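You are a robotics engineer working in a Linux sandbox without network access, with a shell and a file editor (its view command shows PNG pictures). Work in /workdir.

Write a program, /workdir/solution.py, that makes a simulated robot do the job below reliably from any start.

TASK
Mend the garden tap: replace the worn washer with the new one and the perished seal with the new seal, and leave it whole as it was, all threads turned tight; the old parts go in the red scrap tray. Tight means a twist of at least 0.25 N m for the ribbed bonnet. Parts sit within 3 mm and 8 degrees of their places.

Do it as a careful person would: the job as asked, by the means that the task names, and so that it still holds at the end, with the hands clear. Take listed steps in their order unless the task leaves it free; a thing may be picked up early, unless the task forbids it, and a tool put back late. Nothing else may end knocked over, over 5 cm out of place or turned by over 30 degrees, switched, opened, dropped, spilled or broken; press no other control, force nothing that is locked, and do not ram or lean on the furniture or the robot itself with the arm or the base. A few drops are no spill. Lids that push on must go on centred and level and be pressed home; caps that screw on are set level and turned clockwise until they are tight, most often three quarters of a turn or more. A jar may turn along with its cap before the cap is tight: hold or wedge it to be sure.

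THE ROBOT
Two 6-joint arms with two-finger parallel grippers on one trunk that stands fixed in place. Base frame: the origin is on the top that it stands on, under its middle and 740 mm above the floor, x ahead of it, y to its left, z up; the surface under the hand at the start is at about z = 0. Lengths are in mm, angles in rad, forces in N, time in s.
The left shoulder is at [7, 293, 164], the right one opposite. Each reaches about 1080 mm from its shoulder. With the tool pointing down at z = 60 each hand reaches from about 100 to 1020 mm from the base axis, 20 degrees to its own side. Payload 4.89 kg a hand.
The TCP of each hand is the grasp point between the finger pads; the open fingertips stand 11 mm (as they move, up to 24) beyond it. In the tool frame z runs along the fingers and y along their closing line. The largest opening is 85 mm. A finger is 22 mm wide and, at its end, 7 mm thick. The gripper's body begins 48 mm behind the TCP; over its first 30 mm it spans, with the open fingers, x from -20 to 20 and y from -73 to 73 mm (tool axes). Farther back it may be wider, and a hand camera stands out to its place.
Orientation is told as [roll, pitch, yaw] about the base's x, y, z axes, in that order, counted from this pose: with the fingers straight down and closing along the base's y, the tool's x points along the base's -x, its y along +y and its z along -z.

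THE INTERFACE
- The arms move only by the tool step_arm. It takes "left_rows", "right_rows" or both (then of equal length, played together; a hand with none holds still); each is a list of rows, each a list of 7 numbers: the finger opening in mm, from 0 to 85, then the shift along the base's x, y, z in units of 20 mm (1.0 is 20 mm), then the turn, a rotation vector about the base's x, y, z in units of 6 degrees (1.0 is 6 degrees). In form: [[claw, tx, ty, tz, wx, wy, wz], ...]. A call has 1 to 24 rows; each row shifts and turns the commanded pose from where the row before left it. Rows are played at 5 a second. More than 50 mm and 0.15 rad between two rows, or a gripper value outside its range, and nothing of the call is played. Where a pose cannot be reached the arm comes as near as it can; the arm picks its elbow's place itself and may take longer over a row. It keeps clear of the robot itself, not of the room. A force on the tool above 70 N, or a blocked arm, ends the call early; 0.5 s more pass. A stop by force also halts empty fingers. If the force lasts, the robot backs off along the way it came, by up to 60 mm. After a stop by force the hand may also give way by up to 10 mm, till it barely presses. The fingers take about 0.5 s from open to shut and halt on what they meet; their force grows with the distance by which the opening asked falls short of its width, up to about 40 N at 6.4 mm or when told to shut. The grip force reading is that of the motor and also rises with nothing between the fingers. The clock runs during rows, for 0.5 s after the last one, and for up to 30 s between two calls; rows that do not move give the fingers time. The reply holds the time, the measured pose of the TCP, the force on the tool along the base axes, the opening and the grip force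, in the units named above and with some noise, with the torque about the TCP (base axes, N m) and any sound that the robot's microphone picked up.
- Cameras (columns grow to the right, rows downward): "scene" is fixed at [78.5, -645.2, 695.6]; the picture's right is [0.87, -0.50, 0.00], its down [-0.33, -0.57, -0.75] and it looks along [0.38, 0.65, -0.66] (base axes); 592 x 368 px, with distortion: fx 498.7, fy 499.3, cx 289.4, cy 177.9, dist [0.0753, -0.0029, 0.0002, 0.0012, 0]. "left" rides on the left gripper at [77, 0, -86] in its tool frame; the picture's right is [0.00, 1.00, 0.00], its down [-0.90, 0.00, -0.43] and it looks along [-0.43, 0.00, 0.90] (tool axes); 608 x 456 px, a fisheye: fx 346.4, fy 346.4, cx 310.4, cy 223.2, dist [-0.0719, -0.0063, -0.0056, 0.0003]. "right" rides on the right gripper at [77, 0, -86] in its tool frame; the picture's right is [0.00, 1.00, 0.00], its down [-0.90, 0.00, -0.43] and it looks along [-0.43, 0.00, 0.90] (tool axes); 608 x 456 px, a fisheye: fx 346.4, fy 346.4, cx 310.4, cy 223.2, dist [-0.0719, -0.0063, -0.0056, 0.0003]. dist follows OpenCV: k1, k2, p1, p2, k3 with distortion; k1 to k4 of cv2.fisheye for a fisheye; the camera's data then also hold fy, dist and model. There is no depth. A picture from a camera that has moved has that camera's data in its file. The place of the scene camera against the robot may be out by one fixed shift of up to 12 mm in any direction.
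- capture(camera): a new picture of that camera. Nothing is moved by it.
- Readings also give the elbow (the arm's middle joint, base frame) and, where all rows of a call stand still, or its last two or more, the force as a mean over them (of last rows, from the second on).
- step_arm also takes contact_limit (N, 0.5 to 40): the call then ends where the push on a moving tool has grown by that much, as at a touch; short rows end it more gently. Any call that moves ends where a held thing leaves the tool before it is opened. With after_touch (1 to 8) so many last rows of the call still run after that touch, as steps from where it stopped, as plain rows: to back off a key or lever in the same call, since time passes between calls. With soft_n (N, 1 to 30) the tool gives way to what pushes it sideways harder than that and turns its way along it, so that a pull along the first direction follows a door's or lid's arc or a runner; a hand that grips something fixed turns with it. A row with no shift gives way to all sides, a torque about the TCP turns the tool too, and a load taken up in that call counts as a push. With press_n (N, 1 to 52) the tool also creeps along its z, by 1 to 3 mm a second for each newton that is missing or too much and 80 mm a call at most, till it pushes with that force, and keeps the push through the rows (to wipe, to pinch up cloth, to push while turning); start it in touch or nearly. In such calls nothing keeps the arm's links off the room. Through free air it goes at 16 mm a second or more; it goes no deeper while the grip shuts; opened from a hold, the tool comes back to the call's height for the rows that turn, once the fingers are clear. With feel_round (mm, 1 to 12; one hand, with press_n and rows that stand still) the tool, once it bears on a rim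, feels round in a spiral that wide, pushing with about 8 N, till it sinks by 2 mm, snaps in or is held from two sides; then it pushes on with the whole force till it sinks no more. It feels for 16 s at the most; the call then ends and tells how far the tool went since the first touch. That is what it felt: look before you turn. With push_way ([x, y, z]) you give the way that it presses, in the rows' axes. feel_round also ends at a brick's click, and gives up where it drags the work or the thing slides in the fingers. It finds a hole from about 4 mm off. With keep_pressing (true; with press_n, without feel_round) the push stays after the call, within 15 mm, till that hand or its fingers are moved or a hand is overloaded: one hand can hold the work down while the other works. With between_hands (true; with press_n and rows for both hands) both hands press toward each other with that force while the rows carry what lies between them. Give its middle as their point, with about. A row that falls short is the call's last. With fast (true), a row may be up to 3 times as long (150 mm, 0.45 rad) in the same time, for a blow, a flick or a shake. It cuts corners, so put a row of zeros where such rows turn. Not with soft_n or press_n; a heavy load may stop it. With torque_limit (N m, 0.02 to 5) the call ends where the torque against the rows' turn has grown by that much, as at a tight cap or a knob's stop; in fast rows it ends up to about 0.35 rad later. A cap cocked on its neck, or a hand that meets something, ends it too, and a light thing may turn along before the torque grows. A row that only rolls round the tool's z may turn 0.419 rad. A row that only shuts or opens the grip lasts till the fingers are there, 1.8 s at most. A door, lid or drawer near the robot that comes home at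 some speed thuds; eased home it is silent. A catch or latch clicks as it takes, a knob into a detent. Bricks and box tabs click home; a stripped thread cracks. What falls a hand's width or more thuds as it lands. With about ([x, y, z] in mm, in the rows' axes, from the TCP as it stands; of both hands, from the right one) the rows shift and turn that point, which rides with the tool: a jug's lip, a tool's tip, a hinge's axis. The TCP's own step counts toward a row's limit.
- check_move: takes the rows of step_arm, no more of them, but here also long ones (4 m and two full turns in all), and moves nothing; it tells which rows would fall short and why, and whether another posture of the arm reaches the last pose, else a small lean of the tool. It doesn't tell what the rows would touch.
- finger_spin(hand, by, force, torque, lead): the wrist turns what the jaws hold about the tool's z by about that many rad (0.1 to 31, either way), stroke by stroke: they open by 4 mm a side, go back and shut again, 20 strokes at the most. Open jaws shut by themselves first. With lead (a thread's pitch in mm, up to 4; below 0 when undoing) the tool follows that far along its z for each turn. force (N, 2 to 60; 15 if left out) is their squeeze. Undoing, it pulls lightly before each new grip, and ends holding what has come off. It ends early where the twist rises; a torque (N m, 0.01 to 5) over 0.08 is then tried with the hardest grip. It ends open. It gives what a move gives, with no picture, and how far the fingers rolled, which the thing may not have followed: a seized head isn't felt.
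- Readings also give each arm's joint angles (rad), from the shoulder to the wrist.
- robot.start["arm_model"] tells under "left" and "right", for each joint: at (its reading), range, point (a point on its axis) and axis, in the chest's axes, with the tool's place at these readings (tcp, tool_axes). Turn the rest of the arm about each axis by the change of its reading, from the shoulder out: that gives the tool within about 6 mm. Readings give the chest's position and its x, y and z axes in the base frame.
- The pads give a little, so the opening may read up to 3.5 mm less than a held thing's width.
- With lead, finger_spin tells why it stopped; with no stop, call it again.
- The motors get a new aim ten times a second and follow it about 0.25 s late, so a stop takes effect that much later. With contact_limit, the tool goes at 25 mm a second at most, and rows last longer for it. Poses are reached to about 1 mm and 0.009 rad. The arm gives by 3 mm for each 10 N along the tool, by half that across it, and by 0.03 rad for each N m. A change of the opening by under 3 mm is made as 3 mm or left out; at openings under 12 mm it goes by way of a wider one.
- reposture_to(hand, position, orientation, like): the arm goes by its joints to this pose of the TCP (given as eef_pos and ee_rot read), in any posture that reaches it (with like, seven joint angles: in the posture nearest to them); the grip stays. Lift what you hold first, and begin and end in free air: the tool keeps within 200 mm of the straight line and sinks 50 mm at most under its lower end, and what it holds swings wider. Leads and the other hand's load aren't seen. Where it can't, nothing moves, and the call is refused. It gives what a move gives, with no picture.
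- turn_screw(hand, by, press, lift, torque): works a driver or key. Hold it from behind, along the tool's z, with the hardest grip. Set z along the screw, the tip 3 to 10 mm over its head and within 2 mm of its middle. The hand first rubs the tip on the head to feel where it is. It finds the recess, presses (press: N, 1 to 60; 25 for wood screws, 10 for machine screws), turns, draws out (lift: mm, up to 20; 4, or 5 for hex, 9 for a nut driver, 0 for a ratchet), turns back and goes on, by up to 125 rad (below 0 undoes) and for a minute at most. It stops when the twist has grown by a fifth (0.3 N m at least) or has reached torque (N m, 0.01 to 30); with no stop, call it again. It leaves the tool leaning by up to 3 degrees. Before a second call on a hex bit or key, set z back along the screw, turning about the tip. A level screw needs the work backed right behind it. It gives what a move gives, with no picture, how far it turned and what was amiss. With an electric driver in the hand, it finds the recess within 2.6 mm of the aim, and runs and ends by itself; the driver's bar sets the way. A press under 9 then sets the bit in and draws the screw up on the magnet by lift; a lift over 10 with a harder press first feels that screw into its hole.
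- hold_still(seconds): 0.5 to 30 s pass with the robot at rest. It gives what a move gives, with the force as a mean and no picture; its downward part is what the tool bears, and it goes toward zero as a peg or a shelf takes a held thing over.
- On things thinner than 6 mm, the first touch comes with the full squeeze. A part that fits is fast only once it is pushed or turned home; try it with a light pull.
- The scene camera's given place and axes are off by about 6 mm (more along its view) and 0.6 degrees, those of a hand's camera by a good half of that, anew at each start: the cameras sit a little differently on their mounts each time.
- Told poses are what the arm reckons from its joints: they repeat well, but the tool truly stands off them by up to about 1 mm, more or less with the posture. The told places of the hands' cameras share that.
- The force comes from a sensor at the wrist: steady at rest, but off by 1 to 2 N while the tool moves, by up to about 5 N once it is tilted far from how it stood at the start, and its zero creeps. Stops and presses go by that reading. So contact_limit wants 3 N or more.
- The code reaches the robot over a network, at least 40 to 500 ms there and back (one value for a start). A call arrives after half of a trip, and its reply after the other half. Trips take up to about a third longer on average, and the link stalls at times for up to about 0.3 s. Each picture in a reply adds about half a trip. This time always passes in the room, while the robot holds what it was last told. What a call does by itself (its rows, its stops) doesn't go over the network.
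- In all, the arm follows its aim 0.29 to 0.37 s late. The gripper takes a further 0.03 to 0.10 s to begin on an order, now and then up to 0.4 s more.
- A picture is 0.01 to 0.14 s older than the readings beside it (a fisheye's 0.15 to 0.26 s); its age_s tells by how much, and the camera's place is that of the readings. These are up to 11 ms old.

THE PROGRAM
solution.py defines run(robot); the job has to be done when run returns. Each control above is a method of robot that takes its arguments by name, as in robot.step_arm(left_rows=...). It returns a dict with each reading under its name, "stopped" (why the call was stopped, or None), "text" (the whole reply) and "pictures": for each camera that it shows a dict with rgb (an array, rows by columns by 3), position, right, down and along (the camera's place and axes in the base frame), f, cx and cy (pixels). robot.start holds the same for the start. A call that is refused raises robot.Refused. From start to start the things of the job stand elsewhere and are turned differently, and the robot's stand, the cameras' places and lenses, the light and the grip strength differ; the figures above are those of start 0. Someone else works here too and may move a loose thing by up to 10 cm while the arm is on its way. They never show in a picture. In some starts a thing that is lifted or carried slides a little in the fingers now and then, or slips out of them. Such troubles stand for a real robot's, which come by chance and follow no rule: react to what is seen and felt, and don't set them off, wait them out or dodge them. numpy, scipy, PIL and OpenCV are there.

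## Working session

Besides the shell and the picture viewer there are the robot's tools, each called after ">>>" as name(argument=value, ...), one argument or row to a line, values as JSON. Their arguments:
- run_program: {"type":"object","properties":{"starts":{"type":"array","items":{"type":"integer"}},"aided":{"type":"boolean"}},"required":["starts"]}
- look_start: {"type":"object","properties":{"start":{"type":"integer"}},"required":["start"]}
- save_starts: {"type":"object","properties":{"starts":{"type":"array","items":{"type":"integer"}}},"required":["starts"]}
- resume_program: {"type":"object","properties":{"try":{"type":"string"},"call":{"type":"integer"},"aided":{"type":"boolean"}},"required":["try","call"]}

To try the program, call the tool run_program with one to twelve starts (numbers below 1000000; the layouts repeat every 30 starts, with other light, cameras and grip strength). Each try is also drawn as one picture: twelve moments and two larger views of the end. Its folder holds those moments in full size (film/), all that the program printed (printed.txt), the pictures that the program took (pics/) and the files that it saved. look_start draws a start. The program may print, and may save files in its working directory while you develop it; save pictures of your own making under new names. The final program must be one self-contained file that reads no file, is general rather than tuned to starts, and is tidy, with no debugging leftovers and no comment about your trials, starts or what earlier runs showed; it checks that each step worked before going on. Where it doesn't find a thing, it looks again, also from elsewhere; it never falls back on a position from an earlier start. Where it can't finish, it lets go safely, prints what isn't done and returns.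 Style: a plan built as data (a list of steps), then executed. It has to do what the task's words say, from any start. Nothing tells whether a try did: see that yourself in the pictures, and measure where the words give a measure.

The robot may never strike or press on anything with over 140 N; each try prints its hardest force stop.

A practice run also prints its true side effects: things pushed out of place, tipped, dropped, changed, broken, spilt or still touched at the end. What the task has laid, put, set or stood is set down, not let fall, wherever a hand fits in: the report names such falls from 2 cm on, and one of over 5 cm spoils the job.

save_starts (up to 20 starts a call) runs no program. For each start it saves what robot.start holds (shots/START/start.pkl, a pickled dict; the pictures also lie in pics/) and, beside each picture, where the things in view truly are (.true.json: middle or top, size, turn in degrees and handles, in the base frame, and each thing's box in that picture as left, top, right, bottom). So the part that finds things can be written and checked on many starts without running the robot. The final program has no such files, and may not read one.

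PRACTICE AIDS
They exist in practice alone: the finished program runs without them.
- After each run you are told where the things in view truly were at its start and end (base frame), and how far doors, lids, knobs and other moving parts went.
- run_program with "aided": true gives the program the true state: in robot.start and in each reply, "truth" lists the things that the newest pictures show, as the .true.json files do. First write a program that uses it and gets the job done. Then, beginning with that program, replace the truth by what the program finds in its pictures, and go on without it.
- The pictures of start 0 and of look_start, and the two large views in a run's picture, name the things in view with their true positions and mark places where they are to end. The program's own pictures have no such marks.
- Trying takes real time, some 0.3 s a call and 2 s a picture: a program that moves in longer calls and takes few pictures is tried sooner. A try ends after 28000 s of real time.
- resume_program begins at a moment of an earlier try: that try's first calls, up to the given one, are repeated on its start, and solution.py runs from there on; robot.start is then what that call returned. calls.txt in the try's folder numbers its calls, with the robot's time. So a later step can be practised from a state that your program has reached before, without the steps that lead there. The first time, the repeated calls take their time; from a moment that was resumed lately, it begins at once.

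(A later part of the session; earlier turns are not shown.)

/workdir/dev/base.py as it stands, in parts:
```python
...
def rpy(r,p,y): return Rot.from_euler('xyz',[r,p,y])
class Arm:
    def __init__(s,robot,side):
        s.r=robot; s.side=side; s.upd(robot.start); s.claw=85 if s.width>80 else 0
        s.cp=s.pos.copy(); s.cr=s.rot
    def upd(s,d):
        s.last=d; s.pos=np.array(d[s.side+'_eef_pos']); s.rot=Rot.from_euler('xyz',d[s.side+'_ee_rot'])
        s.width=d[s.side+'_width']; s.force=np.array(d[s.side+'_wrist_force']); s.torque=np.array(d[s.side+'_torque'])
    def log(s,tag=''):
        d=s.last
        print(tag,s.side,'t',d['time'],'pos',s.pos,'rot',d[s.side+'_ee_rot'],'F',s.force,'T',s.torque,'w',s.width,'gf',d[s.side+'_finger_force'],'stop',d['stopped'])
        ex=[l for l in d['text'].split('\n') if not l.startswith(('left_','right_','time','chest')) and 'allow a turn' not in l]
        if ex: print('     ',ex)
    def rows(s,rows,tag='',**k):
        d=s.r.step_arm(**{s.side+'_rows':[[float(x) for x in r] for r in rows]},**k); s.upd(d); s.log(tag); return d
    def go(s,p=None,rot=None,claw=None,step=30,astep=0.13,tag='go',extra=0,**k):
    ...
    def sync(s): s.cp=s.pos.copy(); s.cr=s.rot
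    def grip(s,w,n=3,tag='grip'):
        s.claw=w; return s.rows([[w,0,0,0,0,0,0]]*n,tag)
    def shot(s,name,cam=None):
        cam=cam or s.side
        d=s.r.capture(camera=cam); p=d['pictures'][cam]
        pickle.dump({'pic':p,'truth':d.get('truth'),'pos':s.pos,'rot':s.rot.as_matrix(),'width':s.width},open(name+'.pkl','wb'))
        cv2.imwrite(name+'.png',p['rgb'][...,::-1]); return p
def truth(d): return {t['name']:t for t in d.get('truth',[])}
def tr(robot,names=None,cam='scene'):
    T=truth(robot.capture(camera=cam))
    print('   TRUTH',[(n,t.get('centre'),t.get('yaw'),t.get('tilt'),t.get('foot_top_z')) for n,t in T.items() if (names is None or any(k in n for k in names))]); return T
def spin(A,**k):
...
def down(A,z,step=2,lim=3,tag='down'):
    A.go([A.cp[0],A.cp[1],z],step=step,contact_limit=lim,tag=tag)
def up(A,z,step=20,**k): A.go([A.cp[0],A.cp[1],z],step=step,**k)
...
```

View /workdir/v/a.png

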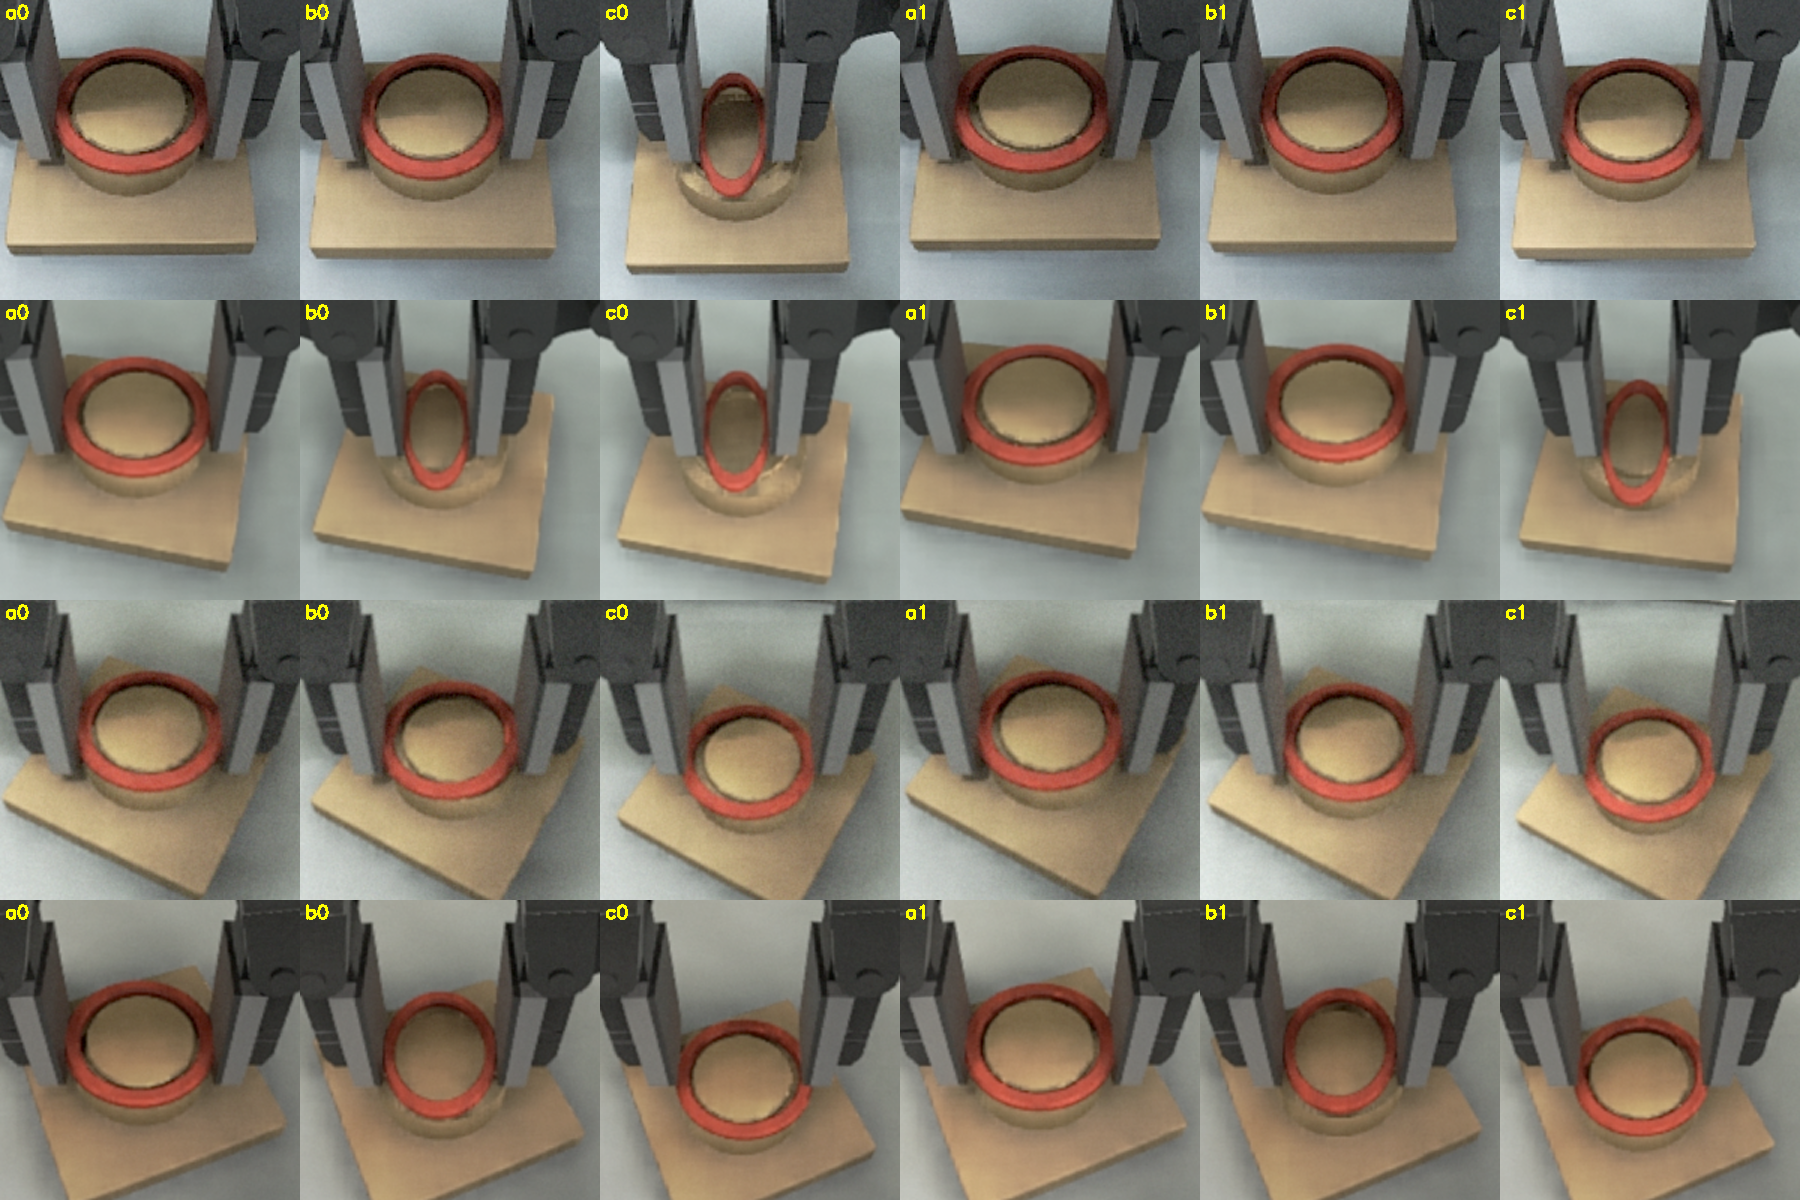

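```bash
cd /workdir && for s in 4 12 22; do echo == $s; grep -v "^      \[" runs/012_start$s/printed.txt | sed -e 's/rot \[[^]]*\]//' -e 's/T \[[^]]*\]//' | cut -c1-190 | sed -n '1p;5,14p'; done; grep -h "^      \[" runs/012_start*/printed.txt | sort | uniq -c | cut -c1-300
```

```text
== 4
PAR (38, 30)
grip right t 5.8 pos [ 354.8 -220.6   38. ]  F [-0.1  0.   0.2]  w 40.4 gf 0.0 stop None
grip right t 7.4 pos [ 354.8 -220.6   38.1]  F [0.2 0.  0.3]  w 37.6 gf 37.5 stop None
   TRUTH [('new seal', [355.0, -220.0, 21.0], -68.0, 0, [19.0, 23.0])]
go right t 9.1 pos [ 354.7 -220.3   44. ]  F [ 0.6  0.2 -0.9]  w 28.8 gf 1.2 stop stopped in row 2 (right hand): the held thing left the tool; the commanded pose is now the measured one
   TRUTH [('new seal', [354.0, -220.0, 23.0], -68.0, 0, [22.0, 25.0]), ('single bobbin block', [354.0, -220.0, 11.0], -67.0, 0, [0.0, 22.0])]
go right t 11.6 pos [ 354.7 -220.4   54.2]  F [-0.1  0.6 -0.6]  w 31.2 gf 0.0 stop None
   TRUTH [('new seal', [355.0, -221.0, 21.0], -65.0, 0, [19.0, 23.0]), ('single bobbin block', [354.0, -220.0, 11.0], -67.0, 0, [0.0, 22.0])]
grip right t 15.6 pos [ 354.7 -220.4   54.2]  F [ 0.   0.7 -0.4]  w 31.2 gf 0.0 stop None
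   TRUTH [('new seal', [355.0, -221.0, 21.0], -65.0, 0, [19.0, 23.0]), ('single bobbin block', [354.0, -220.0, 11.0], -67.0, 0, [0.0, 22.0])]
grip right t 17.3 pos [ 354.7 -220.4   54.2]  F [ 0.   0.9 -0.7]  w 50.4 gf 0.1 stop None
== 12
PAR (34, 33)
grip right t 6.2 pos [ 386.5 -166.6   33.5]  F [ 0.2  0.1 -0.1]  w 40.5 gf 0.0 stop None
grip right t 7.8 pos [ 386.6 -166.9   34.6]  F [ 0.7 -0.1  0. ]  w 36.7 gf 11.4 stop None
   TRUTH [('new seal', [387.0, -167.0, 22.0], -63.0, 0, [20.0, 23.0])]
go right t 10.1 pos [ 386.6 -166.5   40.2]  F [ 0.1 -0.7  0. ]  w 36.7 gf 9.9 stop None
   TRUTH [('new seal', [387.0, -167.0, 21.0], -63.0, 0, [19.0, 23.0]), ('single bobbin block', [387.0, -166.0, 11.0], -60.0, 0, [0.0, 22.0])]
go right t 11.8 pos [ 386.5 -166.9   49.6]  F [ 0.4 -0.1 -0.3]  w 33.2 gf 0.1 stop stopped in row 4 (right hand): the held thing left the tool; the commanded pose is now the measured one
   TRUTH [('new seal', [387.0, -167.0, 21.0], -61.0, 0, [19.0, 23.0]), ('single bobbin block', [387.0, -166.0, 11.0], -60.0, 0, [0.0, 22.0])]
grip right t 15.9 pos [ 386.6 -166.8   49.7]  F [ 0.2  0.1 -0.2]  w 33.2 gf 0.0 stop None
   TRUTH [('new seal', [387.0, -167.0, 21.0], -61.0, 0, [19.0, 23.0]), ('single bobbin block', [387.0, -166.0, 11.0], -60.0, 0, [0.0, 22.0])]
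grip right t 17.8 pos [ 386.6 -166.8   49.7]  F [ 0.4  0.1 -0.1]  w 50.0 gf 0.1 stop None
== 22
PAR (33, 31)
grip right t 7.5 pos [ 380.6 -220.8   33.2]  F [ 0.3 -0.2 -0.6]  w 40.4 gf 0.1 stop None
grip right t 9.3 pos [ 380.6 -220.8   33.2]  F [ 0.5  0.1 -0.5]  w 37.6 gf 24.2 stop None
   TRUTH [('new seal', [381.0, -221.0, 21.0], -103.0, 0, [19.0, 23.0])]
go right t 11.8 pos [ 380.5 -220.9   38.7]  F [ 0.2  0.4 -1.4]  w 35.6 gf 15.1 stop None
   TRUTH [('new seal', [381.0, -221.0, 21.0], -103.0, 0, [19.0, 23.0]), ('single bobbin block', [381.0, -221.0, 11.0], -102.0, 0, [0.0, 22.0])]
go right t 14.5 pos [ 380.3 -220.9   47.4]  F [ 0.3  0.8 -0.9]  w 30.8 gf 0.8 stop stopped in row 4 (right hand): the held thing left the tool; the commanded pose is now the measured one
   TRUTH [('new seal', [381.0, -221.0, 21.0], -99.0, 0, [19.0, 23.0]), ('single bobbin block', [381.0, -221.0, 11.0], -102.0, 0, [0.0, 22.0])]
grip right t 19.8 pos [ 380.4 -220.9   47.5]  F [0.5 0.1 0.3]  w 30.4 gf 0.0 stop None
   TRUTH [('new seal', [381.0, -221.0, 21.0], -99.0, 0, [19.0, 23.0]), ('single bobbin block', [381.0, -221.0, 11.0], -102.0, 0, [0.0, 22.0])]
grip right t 22.3 pos [ 380.4 -220.9   47.5]  F [ 0.2  0.1 -0.2]  w 50.4 gf 0.1 stop None
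      4       ['stopped in row 1 (right hand): the held thing left the tool; the commanded pose is now the measured one']
      3       ['stopped in row 2 (right hand): the held thing left the tool; the commanded pose is now the measured one']
      3       ['stopped in row 4 (right hand): the held thing left the tool; the commanded pose is now the measured one']
      1       ['stops so far: 1, the hardest at 70 N', 'stopped in row 2 (right hand): the force on the tool passed its limit at 70 N (the readings are from after the stop); the commanded pose is now the measured one']
     13       ['stops so far: 1, the hardest at 70 N']
```

```bash
cd /workdir && cat dev/e7.py; grep -v "^      \[" runs/011_start0/printed.txt | sed -e 's/rot \[[^]]*\]//' -e 's/T \[[^]]*\]//' | cut -c1-170 | head -50
```

```text
def run(robot):
    A=Arm(robot,'right'); Y=rpy(0,0,-1.57); Z=rpy(0,0,0); A.claw=50
    A.go([268,-50,105],Y)
    A.grip(40,2)
    for w in (35.5,): A.grip(w,3); A.shot(f'e36')
    for i,z in enumerate((108,113,120,130,150)): up(A,z,3); tr(robot,['perished'],'right'); A.shot(f'u{i}')
    up(A,190); A.go([288,175,180],Z); A.shot('u5'); tr(robot,['perished'],'right'); A.go([288,175,40]); down(A,20); A.grip(45); up(A,190)
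    A.go([307,-209,190],Z,claw=50); A.go([307,-209,35]); A.grip(40,2)
    for w in (35.5,): A.grip(w,3); A.shot(f'i36')
    for i,z in enumerate((38,43,50,60,80)): up(A,z,3); tr(robot,['new seal','bobbin'],'right'); A.shot(f'j{i}')
    up(A,190); A.go([268,-50,190],Y); A.go([268,-50,135]); A.shot('j5'); tr(robot,['new seal'],'right'); down(A,95); tr(robot,['new'],'right'); A.shot('j6'); A.grip(48); up(A,200); tr(robot,['seal'])
go right t 392.9 pos [268.6 -50.2 104.3]  F [-0.2 -0.7 -0.5]  w 50.4 gf 0.0 stop None
grip right t 394.6 pos [268.4 -50.  104.4]  F [ 0.1 -0.3 -0.8]  w 40.2 gf 0.1 stop None
grip right t 396.4 pos [268.3 -50.  104.3]  F [-1.  -0.4 -0.2]  w 36.8 gf 4.9 stop None
go right t 398.3 pos [268.3 -50.  104.4]  F [ 0.7  1.  -9.3]  w 36.8 gf 5.4 stop None
   TRUTH [('perished seal', [268.0, -50.0, 90.0], -90.0, 0, [88.0, 92.0])]
go right t 400.9 pos [268.3 -50.  104.6]  F [  4.1   3.4 -19.2]  w 36.8 gf 19.2 stop None
   TRUTH [('perished seal', [269.0, -49.0, 95.0], -90.0, 1, [93.0, 97.0])]
go right t 403.0 pos [268.3 -50.1 114. ]  F [-0.2 -0.3 -1.1]  w 36.8 gf 3.7 stop stopped in row 1 (right hand): the held thing left the tool; the commanded pose is now th
   TRUTH [('perished seal', [268.0, -50.0, 95.0], -90.0, 0, [93.0, 97.0])]
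go right t 406.4 pos [268.2 -50.  130.2]  F [ 0.1 -1.1 -0.8]  w 35.7 gf 0.0 stop None
   TRUTH [('perished seal', [267.0, -50.0, 90.0], -90.0, 0, [88.0, 92.0])]
go right t 410.0 pos [267.8 -50.5 150.5]  F [-0.2 -0.6 -0.8]  w 35.7 gf 0.1 stop None
   TRUTH [('perished seal', [267.0, -50.0, 90.0], -90.0, 0, [88.0, 92.0])]
go right t 412.6 pos [267.8 -50.4 190.9]  F [ 0.5 -0.5 -0.8]  w 35.7 gf 0.1 stop None
go right t 416.3 pos [287.9 174.8 179.5]  F [ 0.1 -1.1 -0.7]  w 35.7 gf 0.0 stop None
   TRUTH [('perished seal', [267.0, -50.0, 90.0], -90.0, 0, [88.0, 92.0])]
go right t 419.4 pos [287.8 174.4  40.1]  F [ 0.2 -0.3 -0.5]  w 35.7 gf 0.0 stop None
down right t 422.1 pos [287.7 174.6  27.1]  F [-0.2 -0.4 -0.4]  w 35.7 gf 0.1 stop stopped in row 9 (right hand): the force on the tool changed by as much as was asked; t
grip right t 423.8 pos [287.7 174.6  27. ]  F [ 0.   0.  -0.7]  w 44.8 gf 0.1 stop None
go right t 426.6 pos [287.9 174.7 190.5]  F [-0.1 -0.2 -0.9]  w 44.8 gf 0.0 stop None
go right t 430.3 pos [ 306.6 -208.3  189.4]  F [-0.2  0.1 -0.5]  w 50.8 gf 0.1 stop None
go right t 432.5 pos [ 307.1 -209.1   35.5]  F [-0.1  0.3 -0.7]  w 50.8 gf 0.0 stop None
grip right t 434.2 pos [ 307.1 -209.2   35.5]  F [ 0.   0.4 -0.8]  w 40.9 gf 0.1 stop None
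grip right t 436.0 pos [ 307.1 -209.2   35.5]  F [ 0.   0.  -0.4]  w 37.4 gf 5.6 stop None
go right t 437.9 pos [ 307.  -209.3   38.2]  F [ 0.  -0.3 -0.9]  w 36.8 gf 2.5 stop None
   TRUTH [('new seal', [307.0, -209.0, 21.0], -127.0, 1, [19.0, 24.0]), ('single bobbin block', [307.0, -209.0, 11.0], -127.0, 0, [0.0, 22.0])]
go right t 440.6 pos [ 307.3 -208.7   43. ]  F [-0.4 -1.2 -0.6]  w 36.4 gf 1.0 stop stopped in row 2 (right hand): the held thing left the tool; the commanded pose is now
   TRUTH [('new seal', [306.0, -208.0, 22.0], -123.0, 3, [19.0, 25.0]), ('single bobbin block', [307.0, -210.0, 11.0], -127.0, 0, [0.0, 22.0])]
go right t 443.1 pos [ 307.2 -208.6   49.2]  F [-0.2 -0.5 -0.4]  w 35.7 gf 0.0 stop stopped in row 3 (right hand): the held thing left the tool; the commanded pose is now
   TRUTH [('new seal', [306.0, -208.0, 22.0], -123.0, 3, [19.0, 25.0]), ('single bobbin block', [307.0, -210.0, 11.0], -127.0, 0, [0.0, 22.0])]
go right t 446.2 pos [ 307.1 -208.7   60. ]  F [-0.4 -0.5 -0.6]  w 35.7 gf 0.0 stop None
   TRUTH [('new seal', [306.0, -208.0, 22.0], -123.0, 3, [19.0, 25.0]), ('single bobbin block', [307.0, -210.0, 11.0], -127.0, 0, [0.0, 22.0])]
go right t 449.8 pos [ 306.9 -208.5   80.3]  F [ 0.2 -0.5 -0.6]  w 35.7 gf 0.1 stop None
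   TRUTH [('new seal', [306.0, -208.0, 22.0], -123.0, 3, [19.0, 25.0]), ('single bobbin block', [307.0, -210.0, 11.0], -127.0, 0, [0.0, 22.0])]
go right t 453.2 pos [ 306.8 -208.6  189.9]  F [ 0.2 -0.7 -0.5]  w 35.7 gf 0.1 stop None
go right t 456.9 pos [268.1 -50.4 190.5]  F [ 0.4 -0.9 -0.9]  w 35.7 gf 0.0 stop None
go right t 458.3 pos [268.1 -49.9 135.1]  F [-0.5 -0.6 -0.4]  w 35.7 gf 0.1 stop None
   TRUTH [('new seal', [306.0, -208.0, 22.0], -123.0, 3, [19.0, 25.0])]
down right t 462.9 pos [268.4 -49.9 114.5]  F [ 0.  -0.5  0.5]  w 35.7 gf 0.2 stop stopped in row 13 (right hand): the force on the tool changed by as much as was asked; 
   TRUTH [('new washer', [427.0, -39.0, 16.0], 81.0, 0, [0.0, 33.0]), ('new seal', [306.0, -208.0, 22.0], -123.0, 3, [19.0, 25.0])]
grip right t 465.9 pos [268.3 -50.  114.5]  F [ 0.  -0.3  0. ]  w 48.6 gf 0.0 stop None
go right t 468.0 pos [268.3 -49.9 199.6]  F [ 0.2 -0.6 -0.1]  w 48.6 gf 0.1 stop None
   TRUTH [('new seal', [306.0, -208.0, 22.0], -123.0, 3, [19.0, 25.0]), ('perished seal', [267.0, -50.0, 90.0], -90.0, 0, [88.0, 92.0])]
```

```bash
cd /workdir && python3 - <<'E'
import json,glob,pickle
for s in range(30):
    T={}
    for f in glob.glob(f'shots/{s}/pics/*.true.json'):
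        for t in json.load(open(f))['things']: T[t['name']]=t
    g=lambda n:(T[n].get('centre')[:2] if n in T else None)
    print(s,'tap',g('blue handwheel') or g('ribbed bonnet'),'seal',g('new seal'),'wash',g('new washer'),'tray',g('red scrap tray'),'leaf',g('garden tap leaflet'),T.get('garden tap leaflet',{}).get('yaw'))
E
```

```text
0 tap [268.0, -50.0] seal [307.0, -209.0] wash [427.0, -39.0] tray [288.0, 200.0] leaf [560.0, -97.0] -92.0
1 tap [268.0, -100.0] seal [431.0, -147.0] wash [309.0, -267.0] tray None leaf [636.0, -38.0] -95.0
2 tap [268.0, -50.0] seal [284.0, -216.0] wash [378.0, -118.0] tray [288.0, 200.0] leaf [527.0, -91.0] -96.0
3 tap [218.0, -100.0] seal [321.0, -153.0] wash [141.0, -212.0] tray None leaf [513.0, -85.0] -94.0
4 tap [268.0, -50.0] seal [355.0, -220.0] wash [242.0, -179.0] tray None leaf [596.0, 81.0] -82.0
5 tap [268.0, -100.0] seal [209.0, -248.0] wash [347.0, -120.0] tray None leaf [566.0, -129.0] -107.0
6 tap [218.0, 0.0] seal [240.0, -202.0] wash [254.0, -135.0] tray [238.0, 250.0] leaf [427.0, 108.0] -93.0
7 tap [218.0, -50.0] seal [349.0, -84.0] wash [237.0, -224.0] tray [238.0, 200.0] leaf [534.0, 54.0] -95.0
8 tap [268.0, 0.0] seal [286.0, -181.0] wash [48.0, -92.0] tray [288.0, 250.0] leaf [534.0, -80.0] -103.0
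9 tap [168.0, -50.0] seal [168.0, -187.0] wash [235.0, -278.0] tray None leaf [386.0, -188.0] -93.0
10 tap [268.0, -50.0] seal [282.0, -223.0] wash [179.0, -56.0] tray [288.0, 200.0] leaf [524.0, -55.0] -86.0
11 tap [218.0, -50.0] seal [382.0, -150.0] wash [53.0, -80.0] tray None leaf [579.0, -71.0] -96.0
12 tap [268.0, 0.0] seal [387.0, -167.0] wash [359.0, -17.0] tray None leaf [598.0, 31.0] -94.0
13 tap [268.0, -50.0] seal [248.0, -195.0] wash [353.0, -29.0] tray [288.0, 200.0] leaf [504.0, -183.0] -93.0
14 tap [268.0, 0.0] seal [305.0, -138.0] wash [472.0, -76.0] tray None leaf [611.0, -72.0] -87.0
15 tap [268.0, -150.0] seal [338.0, -335.0] wash [186.0, -113.0] tray [288.0, 100.0] leaf [578.0, -227.0] -77.0
16 tap [168.0, -50.0] seal [240.0, -174.0] wash [284.0, -44.0] tray None leaf [503.0, -80.0] -83.0
17 tap [218.0, -50.0] seal [220.0, -211.0] wash [94.0, -210.0] tray None leaf [502.0, -177.0] -96.0
18 tap [268.0, 0.0] seal [357.0, -189.0] wash [108.0, -96.0] tray None leaf [544.0, 98.0] -88.0
19 tap [268.0, -150.0] seal [321.0, -332.0] wash [369.0, -114.0] tray None leaf [556.0, -256.0] -99.0
20 tap [268.0, -50.0] seal [223.0, -263.0] wash [369.0, -137.0] tray None leaf [615.0, -89.0] -84.0
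21 tap [218.0, 50.0] seal [262.0, -102.0] wash [247.0, -236.0] tray None leaf [487.0, 31.0] -97.0
22 tap [268.0, -150.0] seal [381.0, -221.0] wash [170.0, -126.0] tray [288.0, 100.0] leaf [552.0, -155.0] -90.0
23 tap [268.0, 50.0] seal [307.0, -70.0] wash [136.0, -169.0] tray None leaf [552.0, 52.0] -108.0
24 tap [218.0, -100.0] seal [285.0, -242.0] wash [216.0, -247.0] tray None leaf [493.0, 18.0] -98.0
25 tap [268.0, -50.0] seal [222.0, -191.0] wash [178.0, -83.0] tray None leaf [608.0, -48.0] -102.0
26 tap [218.0, -100.0] seal [357.0, -163.0] wash [318.0, 2.0] tray None leaf [548.0, -19.0] -97.0
27 tap [268.0, -50.0] seal [309.0, -214.0] wash [356.0, -76.0] tray None leaf [574.0, 0.0] -85.0
28 tap [268.0, -50.0] seal [442.0, -105.0] wash [184.0, -303.0] tray [288.0, 200.0] leaf [619.0, -91.0] -91.0
29 tap [218.0, -150.0] seal [238.0, -329.0] wash [397.0, -203.0] tray [311.0, -141.0] leaf [578.0, -84.0] -82.0
```

```bash
cd /workdir && python3 - <<'E'
s=open('dev/base.py').read()
s=s.replace("class Arm:","LOG=open('log.txt','a',buffering=1)\ndef P(*a): print(*a,file=LOG)\nclass Arm:")
s=s.replace("        print(tag,s.side,'t',d['time'],'pos',s.pos,'rot',d[s.side+'_ee_rot'],'F',s.force,'T',s.torque,'w',s.width,'gf',d[s.side+'_finger_force'],'stop',d['stopped'])","        P(tag,'t',d['time'],s.pos,'F',s.force,'Tz',s.torque[2],'w',s.width,'gf',d[s.side+'_finger_force'],(d['stopped'] or '')[:60])")
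s=s.replace("        if ex: print('     ',ex)","        ex=[l for l in ex if not l.startswith('stopped')]\n        if ex: P('     ',ex)")
s=s.replace("    print('   TRUTH'","    P('   TRUTH'")
open('dev/base.py','w').write(s)
E
cat > dev/e9.py <<'E'
def run(robot):
    T=truth(robot.start); c=np.array(T['new seal']['centre']); b=np.array(T['single bobbin block']['centre'])
    k0={431:0,355:1,387:2,305:3,357:4,381:5}[int(c[0])]
    ask=[26,23,20,26,23,20][k0]; stp=[3,3,3,14,14,14][k0]
    A=Arm(robot,'right'); A.claw=48
    A.go([c[0],c[1],330],step=45)
    for k,zg in enumerate([40,38.5,41,39.5,37.5,40]):
        A.go([c[0],c[1],60],claw=48,step=45); A.go([c[0],c[1],zg])
        A.rows([[40,0,0,0,0,0,0]]*2+[[ask,0,0,0,0,0,0]]*2,'grip'); A.claw=ask; w0=A.width; z0=A.pos[2]; stops=[]
        for i in range(4):
            d=A.go([c[0],c[1],zg+14],step=stp)
            if not d['stopped']: break
            stops.append((round(A.pos[2]-z0,1),A.width,d['stopped'][30:50]))
            A.claw=max(0,min(A.claw,A.width-3.5)) if abs(A.claw-A.width)<3.5 else A.claw
        w1=A.width
        A.go([c[0],c[1],80],extra=6); T=tr(robot,['new seal','bobb'],'right'); r=T['new seal']; rel=np.array(r['centre'])-A.pos; w2=A.width; gf=A.last['right_finger_force']
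        b=np.array(T['single bobbin block']['centre'])
        held=r['centre'][2]>40
        if held:
            A.go([b[0]-rel[0],b[1]-rel[1],60]); A.go([b[0]-rel[0],b[1]-rel[1],max(48.5,27-rel[2])])
            A.rows([[w,0,0,0,0,0,0] for w in (30,36,42,42)],'open')
        A.go([A.cp[0],A.cp[1],70],claw=48); T=tr(robot,['new seal','bobb'],'right'); r2=T['new seal']
        P('RES ask',ask,'stp',stp,'z',z0,'w',w0,w1,w2,'gf',gf,'stops',stops,'HELD' if held else 'lost','rel',rel,'tilt',r['tilt'],'-> after',np.array(r2['centre'])-T['single bobbin block']['centre'],r2['tilt'])
        c=np.array(r2['centre'])
        if r2['tilt']>5 or abs(c[2]-21)>1: break
E
cat dev/base.py dev/e9.py > solution.py
```

```text
(no output)
```

>>> run_program(
  starts=[1,4,12,14,18,22],
  aided=true,
)

```text
start 1: the program ran to its end; ended at 52 s after 38 calls; force stops 1, the hardest at 70 N; side effects: none; picture: runs/013_start1/film.png
truly, at the start (base frame, mm): new washer middle [309.0, -267.0, 16.0], turned 117.0 degrees; new seal middle [431.0, -147.0, 21.0], turned -117.0 degrees; brass spindle middle [268.0, -100.0, 125.0], turned -90.0 degrees; ribbed bonnet middle [268.0, -100.0, 110.0], turned -90.0 degrees; blue handwheel middle [268.0, -100.0, 152.0], turned -90.0 degrees; perished seal middle [268.0, -100.0, 90.0], turned -90.0 degrees; tap scrap top [288.0, 150.0, 4.0], turned -90.0 degrees; garden tap leaflet middle [636.0, -38.0, 133.0], turned -95.0 degrees; steel parts dish middle [648.0, -620.0, 21.0], turned -90.0 degrees; single bobbin block middle [431.0, -147.0, 11.0], turned -117.0 degrees
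truly, at the end (base frame, mm): new washer middle [309.0, -267.0, 16.0], turned 117.0 degrees; new seal middle [430.0, -139.0, 22.0], turned -121.0 degrees; ribbed bonnet middle [268.0, -100.0, 110.0], turned -90.0 degrees; blue handwheel middle [268.0, -100.0, 152.0], turned -90.0 degrees; perished seal middle [268.0, -100.0, 90.0], turned -90.0 degrees; tap scrap top [288.0, 150.0, 4.0], turned -90.0 degrees; single bobbin block middle [426.0, -141.0, 11.0], turned -127.0 degrees; garden tap leaflet middle [636.0, -38.0, 133.0], turned -95.0 degrees; red scrap tray middle [288.0, 150.0, 11.0], turned -90.0 degrees

start 4: the program ran to its end; ended at 12 s after 10 calls; force stops 0; side effects: none; picture: runs/013_start4/film.png
truly, at the start (base frame, mm): new washer middle [242.0, -179.0, 16.0], turned -129.0 degrees; new seal middle [355.0, -220.0, 21.0], turned -68.0 degrees; ribbed bonnet middle [268.0, -50.0, 110.0], turned -90.0 degrees; blue handwheel middle [268.0, -50.0, 152.0], turned -90.0 degrees; perished seal middle [268.0, -50.0, 90.0], turned -90.0 degrees; tap scrap top [288.0, 200.0, 4.0], turned -90.0 degrees; garden tap leaflet middle [596.0, 81.0, 133.0], turned -82.0 degrees; single bobbin block middle [355.0, -220.0, 11.0], turned -68.0 degrees
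truly, at the end (base frame, mm): new washer middle [242.0, -179.0, 16.0], turned -129.0 degrees; new seal middle [354.0, -192.0, 13.0], turned 37.0 degrees; ribbed bonnet middle [268.0, -50.0, 110.0], turned -90.0 degrees; blue handwheel middle [268.0, -50.0, 152.0], turned -90.0 degrees; perished seal middle [268.0, -50.0, 90.0], turned -90.0 degrees; tap scrap top [288.0, 200.0, 4.0], turned -90.0 degrees; single bobbin block middle [356.0, -220.0, 11.0], turned -66.0 degrees; garden tap leaflet middle [596.0, 81.0, 133.0], turned -82.0 degrees; red scrap tray middle [288.0, 200.0, 11.0], turned -90.0 degrees

start 12: the program ran to its end; ended at 27 s after 20 calls; force stops 0; side effects: none; picture: runs/013_start12/film.png
truly, at the start (base frame, mm): new washer middle [359.0, -17.0, 16.0], turned -109.0 degrees; new seal middle [387.0, -167.0, 21.0], turned -63.0 degrees; brass spindle middle [268.0, 0.0, 125.0], turned -90.0 degrees; ribbed bonnet middle [268.0, 0.0, 110.0], turned -90.0 degrees; blue handwheel middle [268.0, 0.0, 152.0], turned -90.0 degrees; perished seal middle [268.0, 0.0, 90.0], turned -90.0 degrees; tap scrap top [288.0, 250.0, 4.0], turned -90.0 degrees; lid middle [678.0, 480.0, 153.0], turned -90.0 degrees; penetrating oil can middle [678.0, 480.0, 81.0], turned -90.0 degrees; garden tap leaflet middle [598.0, 31.0, 133.0], turned -94.0 degrees; single bobbin block middle [387.0, -167.0, 11.0], turned -63.0 degrees
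truly, at the end (base frame, mm): new washer middle [359.0, -17.0, 16.0], turned -109.0 degrees; new seal middle [434.0, -144.0, 2.0], turned 31.0 degrees; brass spindle middle [268.0, 0.0, 125.0], turned -90.0 degrees; ribbed bonnet middle [268.0, 0.0, 110.0], turned -90.0 degrees; blue handwheel middle [268.0, 0.0, 152.0], turned -90.0 degrees; perished seal middle [268.0, 0.0, 90.0], turned -90.0 degrees; tap scrap top [288.0, 250.0, 4.0], turned -90.0 degrees; single bobbin block middle [388.0, -166.0, 11.0], turned -61.0 degrees; garden tap leaflet middle [598.0, 31.0, 133.0], turned -94.0 degrees; lid middle [678.0, 480.0, 153.0], turned -90.0 degrees; penetrating oil can middle [678.0, 480.0, 81.0], turned -90.0 degrees; red scrap tray middle [288.0, 250.0, 11.0], turned -90.0 degrees; steel parts dish middle [648.0, -520.0, 21.0], turned -90.0 degrees

start 14: the program ran to its end; ended at 13 s after 10 calls; force stops 0; side effects: none; picture: runs/013_start14/film.png
truly, at the start (base frame, mm): new washer middle [472.0, -76.0, 16.0], turned 128.0 degrees; new seal middle [305.0, -138.0, 21.0], turned -90.0 degrees; ribbed bonnet middle [268.0, 0.0, 110.0], turned -90.0 degrees; blue handwheel middle [268.0, 0.0, 152.0], turned -90.0 degrees; perished seal middle [268.0, 0.0, 90.0], turned -90.0 degrees; tap scrap top [288.0, 250.0, 4.0], turned -90.0 degrees; garden tap leaflet middle [611.0, -72.0, 133.0], turned -87.0 degrees; lid middle [678.0, 480.0, 153.0], turned -90.0 degrees; penetrating oil can middle [678.0, 480.0, 81.0], turned -90.0 degrees; single bobbin block middle [305.0, -138.0, 11.0], turned -90.0 degrees
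truly, at the end (base frame, mm): new washer middle [472.0, -76.0, 16.0], turned 128.0 degrees; new seal middle [305.0, -148.0, 19.0], turned -90.0 degrees; ribbed bonnet middle [268.0, 0.0, 110.0], turned -90.0 degrees; blue handwheel middle [268.0, 0.0, 152.0], turned -90.0 degrees; perished seal middle [268.0, 0.0, 90.0], turned -90.0 degrees; tap scrap top [288.0, 250.0, 4.0], turned -90.0 degrees; single bobbin block middle [305.0, -137.0, 11.0], turned -90.0 degrees; garden tap leaflet middle [611.0, -72.0, 133.0], turned -87.0 degrees; lid middle [678.0, 480.0, 153.0], turned -90.0 degrees; red scrap tray middle [288.0, 250.0, 11.0], turned -90.0 degrees; penetrating oil can middle [678.0, 480.0, 81.0], turned -90.0 degrees

start 18: the program crashed; ended at 22 s after 17 calls; force stops 1, the hardest at 70 N; side effects: none; picture: runs/013_start18/film.png
truly, at the start (base frame, mm): new washer middle [108.0, -96.0, 16.0], turned -71.0 degrees; new seal middle [357.0, -189.0, 21.0], turned -102.0 degrees; ribbed bonnet middle [268.0, 0.0, 110.0], turned -90.0 degrees; blue handwheel middle [268.0, 0.0, 152.0], turned -90.0 degrees; perished seal middle [268.0, 0.0, 90.0], turned -90.0 degrees; tap scrap top [288.0, 250.0, 4.0], turned -90.0 degrees; garden tap leaflet middle [544.0, 98.0, 133.0], turned -88.0 degrees; single bobbin block middle [357.0, -189.0, 11.0], turned -102.0 degrees
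truly, at the end (base frame, mm): 
Traceback (most recent call last):
  File "solution.py", line 84, in run
    A.go([c[0],c[1],80],extra=6); T=tr(robot,['new seal','bobb'],'right'); r=T['new seal']; rel=np.array(r['centre'])-A.pos; w2=A.width; gf=A.last['right_finger_force']
                                                                             ~^^^^^^^^^^^^
KeyError: 'new seal'

start 22: the program ran to its end; ended at 16 s after 10 calls; force stops 1, the hardest at 70 N; side effects: none; picture: runs/013_start22/film.png
truly, at the start (base frame, mm): new washer middle [170.0, -126.0, 16.0], turned -101.0 degrees; new seal middle [381.0, -221.0, 21.0], turned -103.0 degrees; ribbed bonnet middle [268.0, -150.0, 110.0], turned -90.0 degrees; blue handwheel middle [268.0, -150.0, 152.0], turned -90.0 degrees; perished seal middle [268.0, -150.0, 90.0], turned -90.0 degrees; tap scrap top [288.0, 100.0, 4.0], turned -90.0 degrees; garden tap leaflet middle [552.0, -155.0, 133.0], turned -90.0 degrees; single bobbin block middle [381.0, -221.0, 11.0], turned -103.0 degrees; red scrap tray middle [288.0, 100.0, 11.0], turned -90.0 degrees
truly, at the end (base frame, mm): new washer middle [170.0, -126.0, 16.0], turned -101.0 degrees; new seal middle [297.0, -246.0, 2.0], turned -106.0 degrees; ribbed bonnet middle [268.0, -150.0, 110.0], turned -90.0 degrees; blue handwheel middle [268.0, -150.0, 152.0], turned -90.0 degrees; perished seal middle [268.0, -150.0, 90.0], turned -90.0 degrees; tap scrap top [288.0, 100.0, 4.0], turned -90.0 degrees; single bobbin block middle [382.0, -223.0, 11.0], turned -103.0 degrees; garden tap leaflet middle [552.0, -155.0, 133.0], turned -90.0 degrees; red scrap tray middle [288.0, 100.0, 11.0], turned -90.0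 degrees
```

```bash
cd /workdir; grep -h RES runs/013*/log.txt | sed 's/np.float64//g'
```

```text
RES ask 26 stp 3 z 39.7 w 37.1 23.7 23.7 gf 0.1 stops [((6.7), 26.9, ' the held thing left')] lost rel [  0.2  -0.1 -59.4] tilt 0 -> after [ 0.  0. 10.] 0
RES ask 26 stp 3 z 38.4 w 36.5 20.8 20.8 gf 0.0 stops [((13.9), 23.7, ' the held thing left')] lost rel [  0.6  -0.1 -58.8] tilt 0 -> after [ 0.  0. 10.] 0
RES ask 26 stp 3 z 41.0 w 36.8 22.7 22.7 gf 0.0 stops [((7.9), 25.9, ' the held thing left')] lost rel [  0.2  -0.3 -59.2] tilt 0 -> after [ 0.  0. 10.] 0
RES ask 26 stp 3 z 39.5 w 36.8 18.9 18.9 gf 0.1 stops [((5.6), 26.4, ' the force on the to'), ((9.2), 22.1, ' the held thing left')] lost rel [ -0.3   8.4 -57.6] tilt 9 -> after [ 4.  2. 11.] 9
RES ask 20 stp 3 z 40.3 w 37.2 26.0 26.0 gf 18.0 stops [] HELD rel [  1.6  -0.1 -20.1] tilt 0 -> after [ 1.  1. 10.] 0
RES ask 20 stp 3 z 38.6 w 36.7 26.4 26.4 gf 18.7 stops [] lost rel [ 45.1  23.  -78. ] tilt 180 -> after [46. 22. -9.] 180
RES ask 26 stp 14 z 40.5 w 36.9 23.2 23.2 gf 0.0 stops [((13.3), 26.4, ' the held thing left')] lost rel [  0.2  -9.5 -61. ] tilt 30 -> after [  0. -11.   8.] 30
RES ask 23 stp 14 z 40.4 w 38.0 19.2 19.2 gf 0.0 stops [((13.4), 23.2, ' the held thing left')] lost rel [  0.2  -2.9 -59.1] tilt 0 -> after [-1. -1. 10.] 0
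RES ask 20 stp 14 z 40.4 w 38.0 15.6 15.6 gf 0.1 stops [((5.0), 20.4, ' the force on the to')] lost rel [-84.2 -24.3 -75.8] tilt 0 -> after [-85. -23.  -9.] 0
RES ask 23 stp 3 z 40.2 w 37.6 19.2 19.2 gf 0.0 stops [((7.2), 23.2, ' the held thing left')] lost rel [  8.9   4.  -39.9] tilt 100 -> after [-2. 28.  2.] 141
```

```bash
cd /workdir && cat > dev/e10.py <<'E'
def st(robot,A,tag,shot=None):
    if shot:
        A.shot(shot); T={t['name']:t for t in pickle.load(open(shot+'.pkl','rb'))['truth']}
    else: T=truth(robot.capture(camera='right'))
    r=T.get('new seal',{}); b=T.get('single bobbin block',{})
    P('ST',tag,A.pos,'F',A.force[2],'w',A.width,'gf',A.last['right_finger_force'],'ring',r.get('centre'),r.get('tilt'),r.get('foot_top_z'),'blk',b.get('centre'),(A.last['stopped'] or '')[30:50]); return r
def run(robot):
    T=truth(robot.start); c=np.array(T['new seal']['centre'])
    k0={431:0,355:1,387:2,305:3,357:4,381:5}[int(c[0])]
    A=Arm(robot,'right'); A.claw=48
    A.go([c[0],c[1],330],step=45)
    A.go([c[0],c[1],60],claw=48,step=45); A.go([c[0],c[1],38.5])
    if k0 in(0,1,4):
        ask={0:29,1:30.5,4:28}[k0]
        A.rows([[40,0,0,0,0,0,0]]*2+[[ask,0,0,0,0,0,0]]*2,'grip'); A.claw=ask; st(robot,A,'g')
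        for z in (40,41.5,43,44.5,46):
            A.go([c[0],c[1],z]); st(robot,A,z,f'z{z}')
        A.grip(0); st(robot,A,'shut','shut')
    else:
        A.grip(42,2)
        d=robot.finger_spin(hand='right',by=1.5,force={2:3,3:6,5:2}[k0],lead=-4); A.upd(d); A.sync(); P('ST',[l for l in d['text'].split('\n') if not l.startswith(('left','right','chest'))]); st(robot,A,'spin','spin')
        p=A.pos+[0,0,12]
        d=robot.reposture_to(hand='right',position=list(p),orientation=list(d['right_ee_rot'])); A.upd(d); A.sync(); st(robot,A,'rep','rep')
        return
    up(A,60); r=st(robot,A,'up')
    if r['centre'][2]<30: return
    A.go([c[0]-10,c[1]-75,60]); A.go([c[0]-10,c[1]-75,32])
    for w in (12,15.5,19,22.5,26,29.5,33,36.5): A.grip(w,2); st(robot,A,f'open{w}')
    A.grip(46); r=st(robot,A,'free'); c=r['centre']
    A.go([c[0],c[1],32]); down(A,20); up(A,A.pos[2]+0.5)
    for w in (40,35,31.5,28): A.grip(w,3); st(robot,A,f'close{w}')
    up(A,40,5); st(robot,A,'lift')
E
cat dev/base.py dev/e10.py > solution.py
```

```text
(no output)
```

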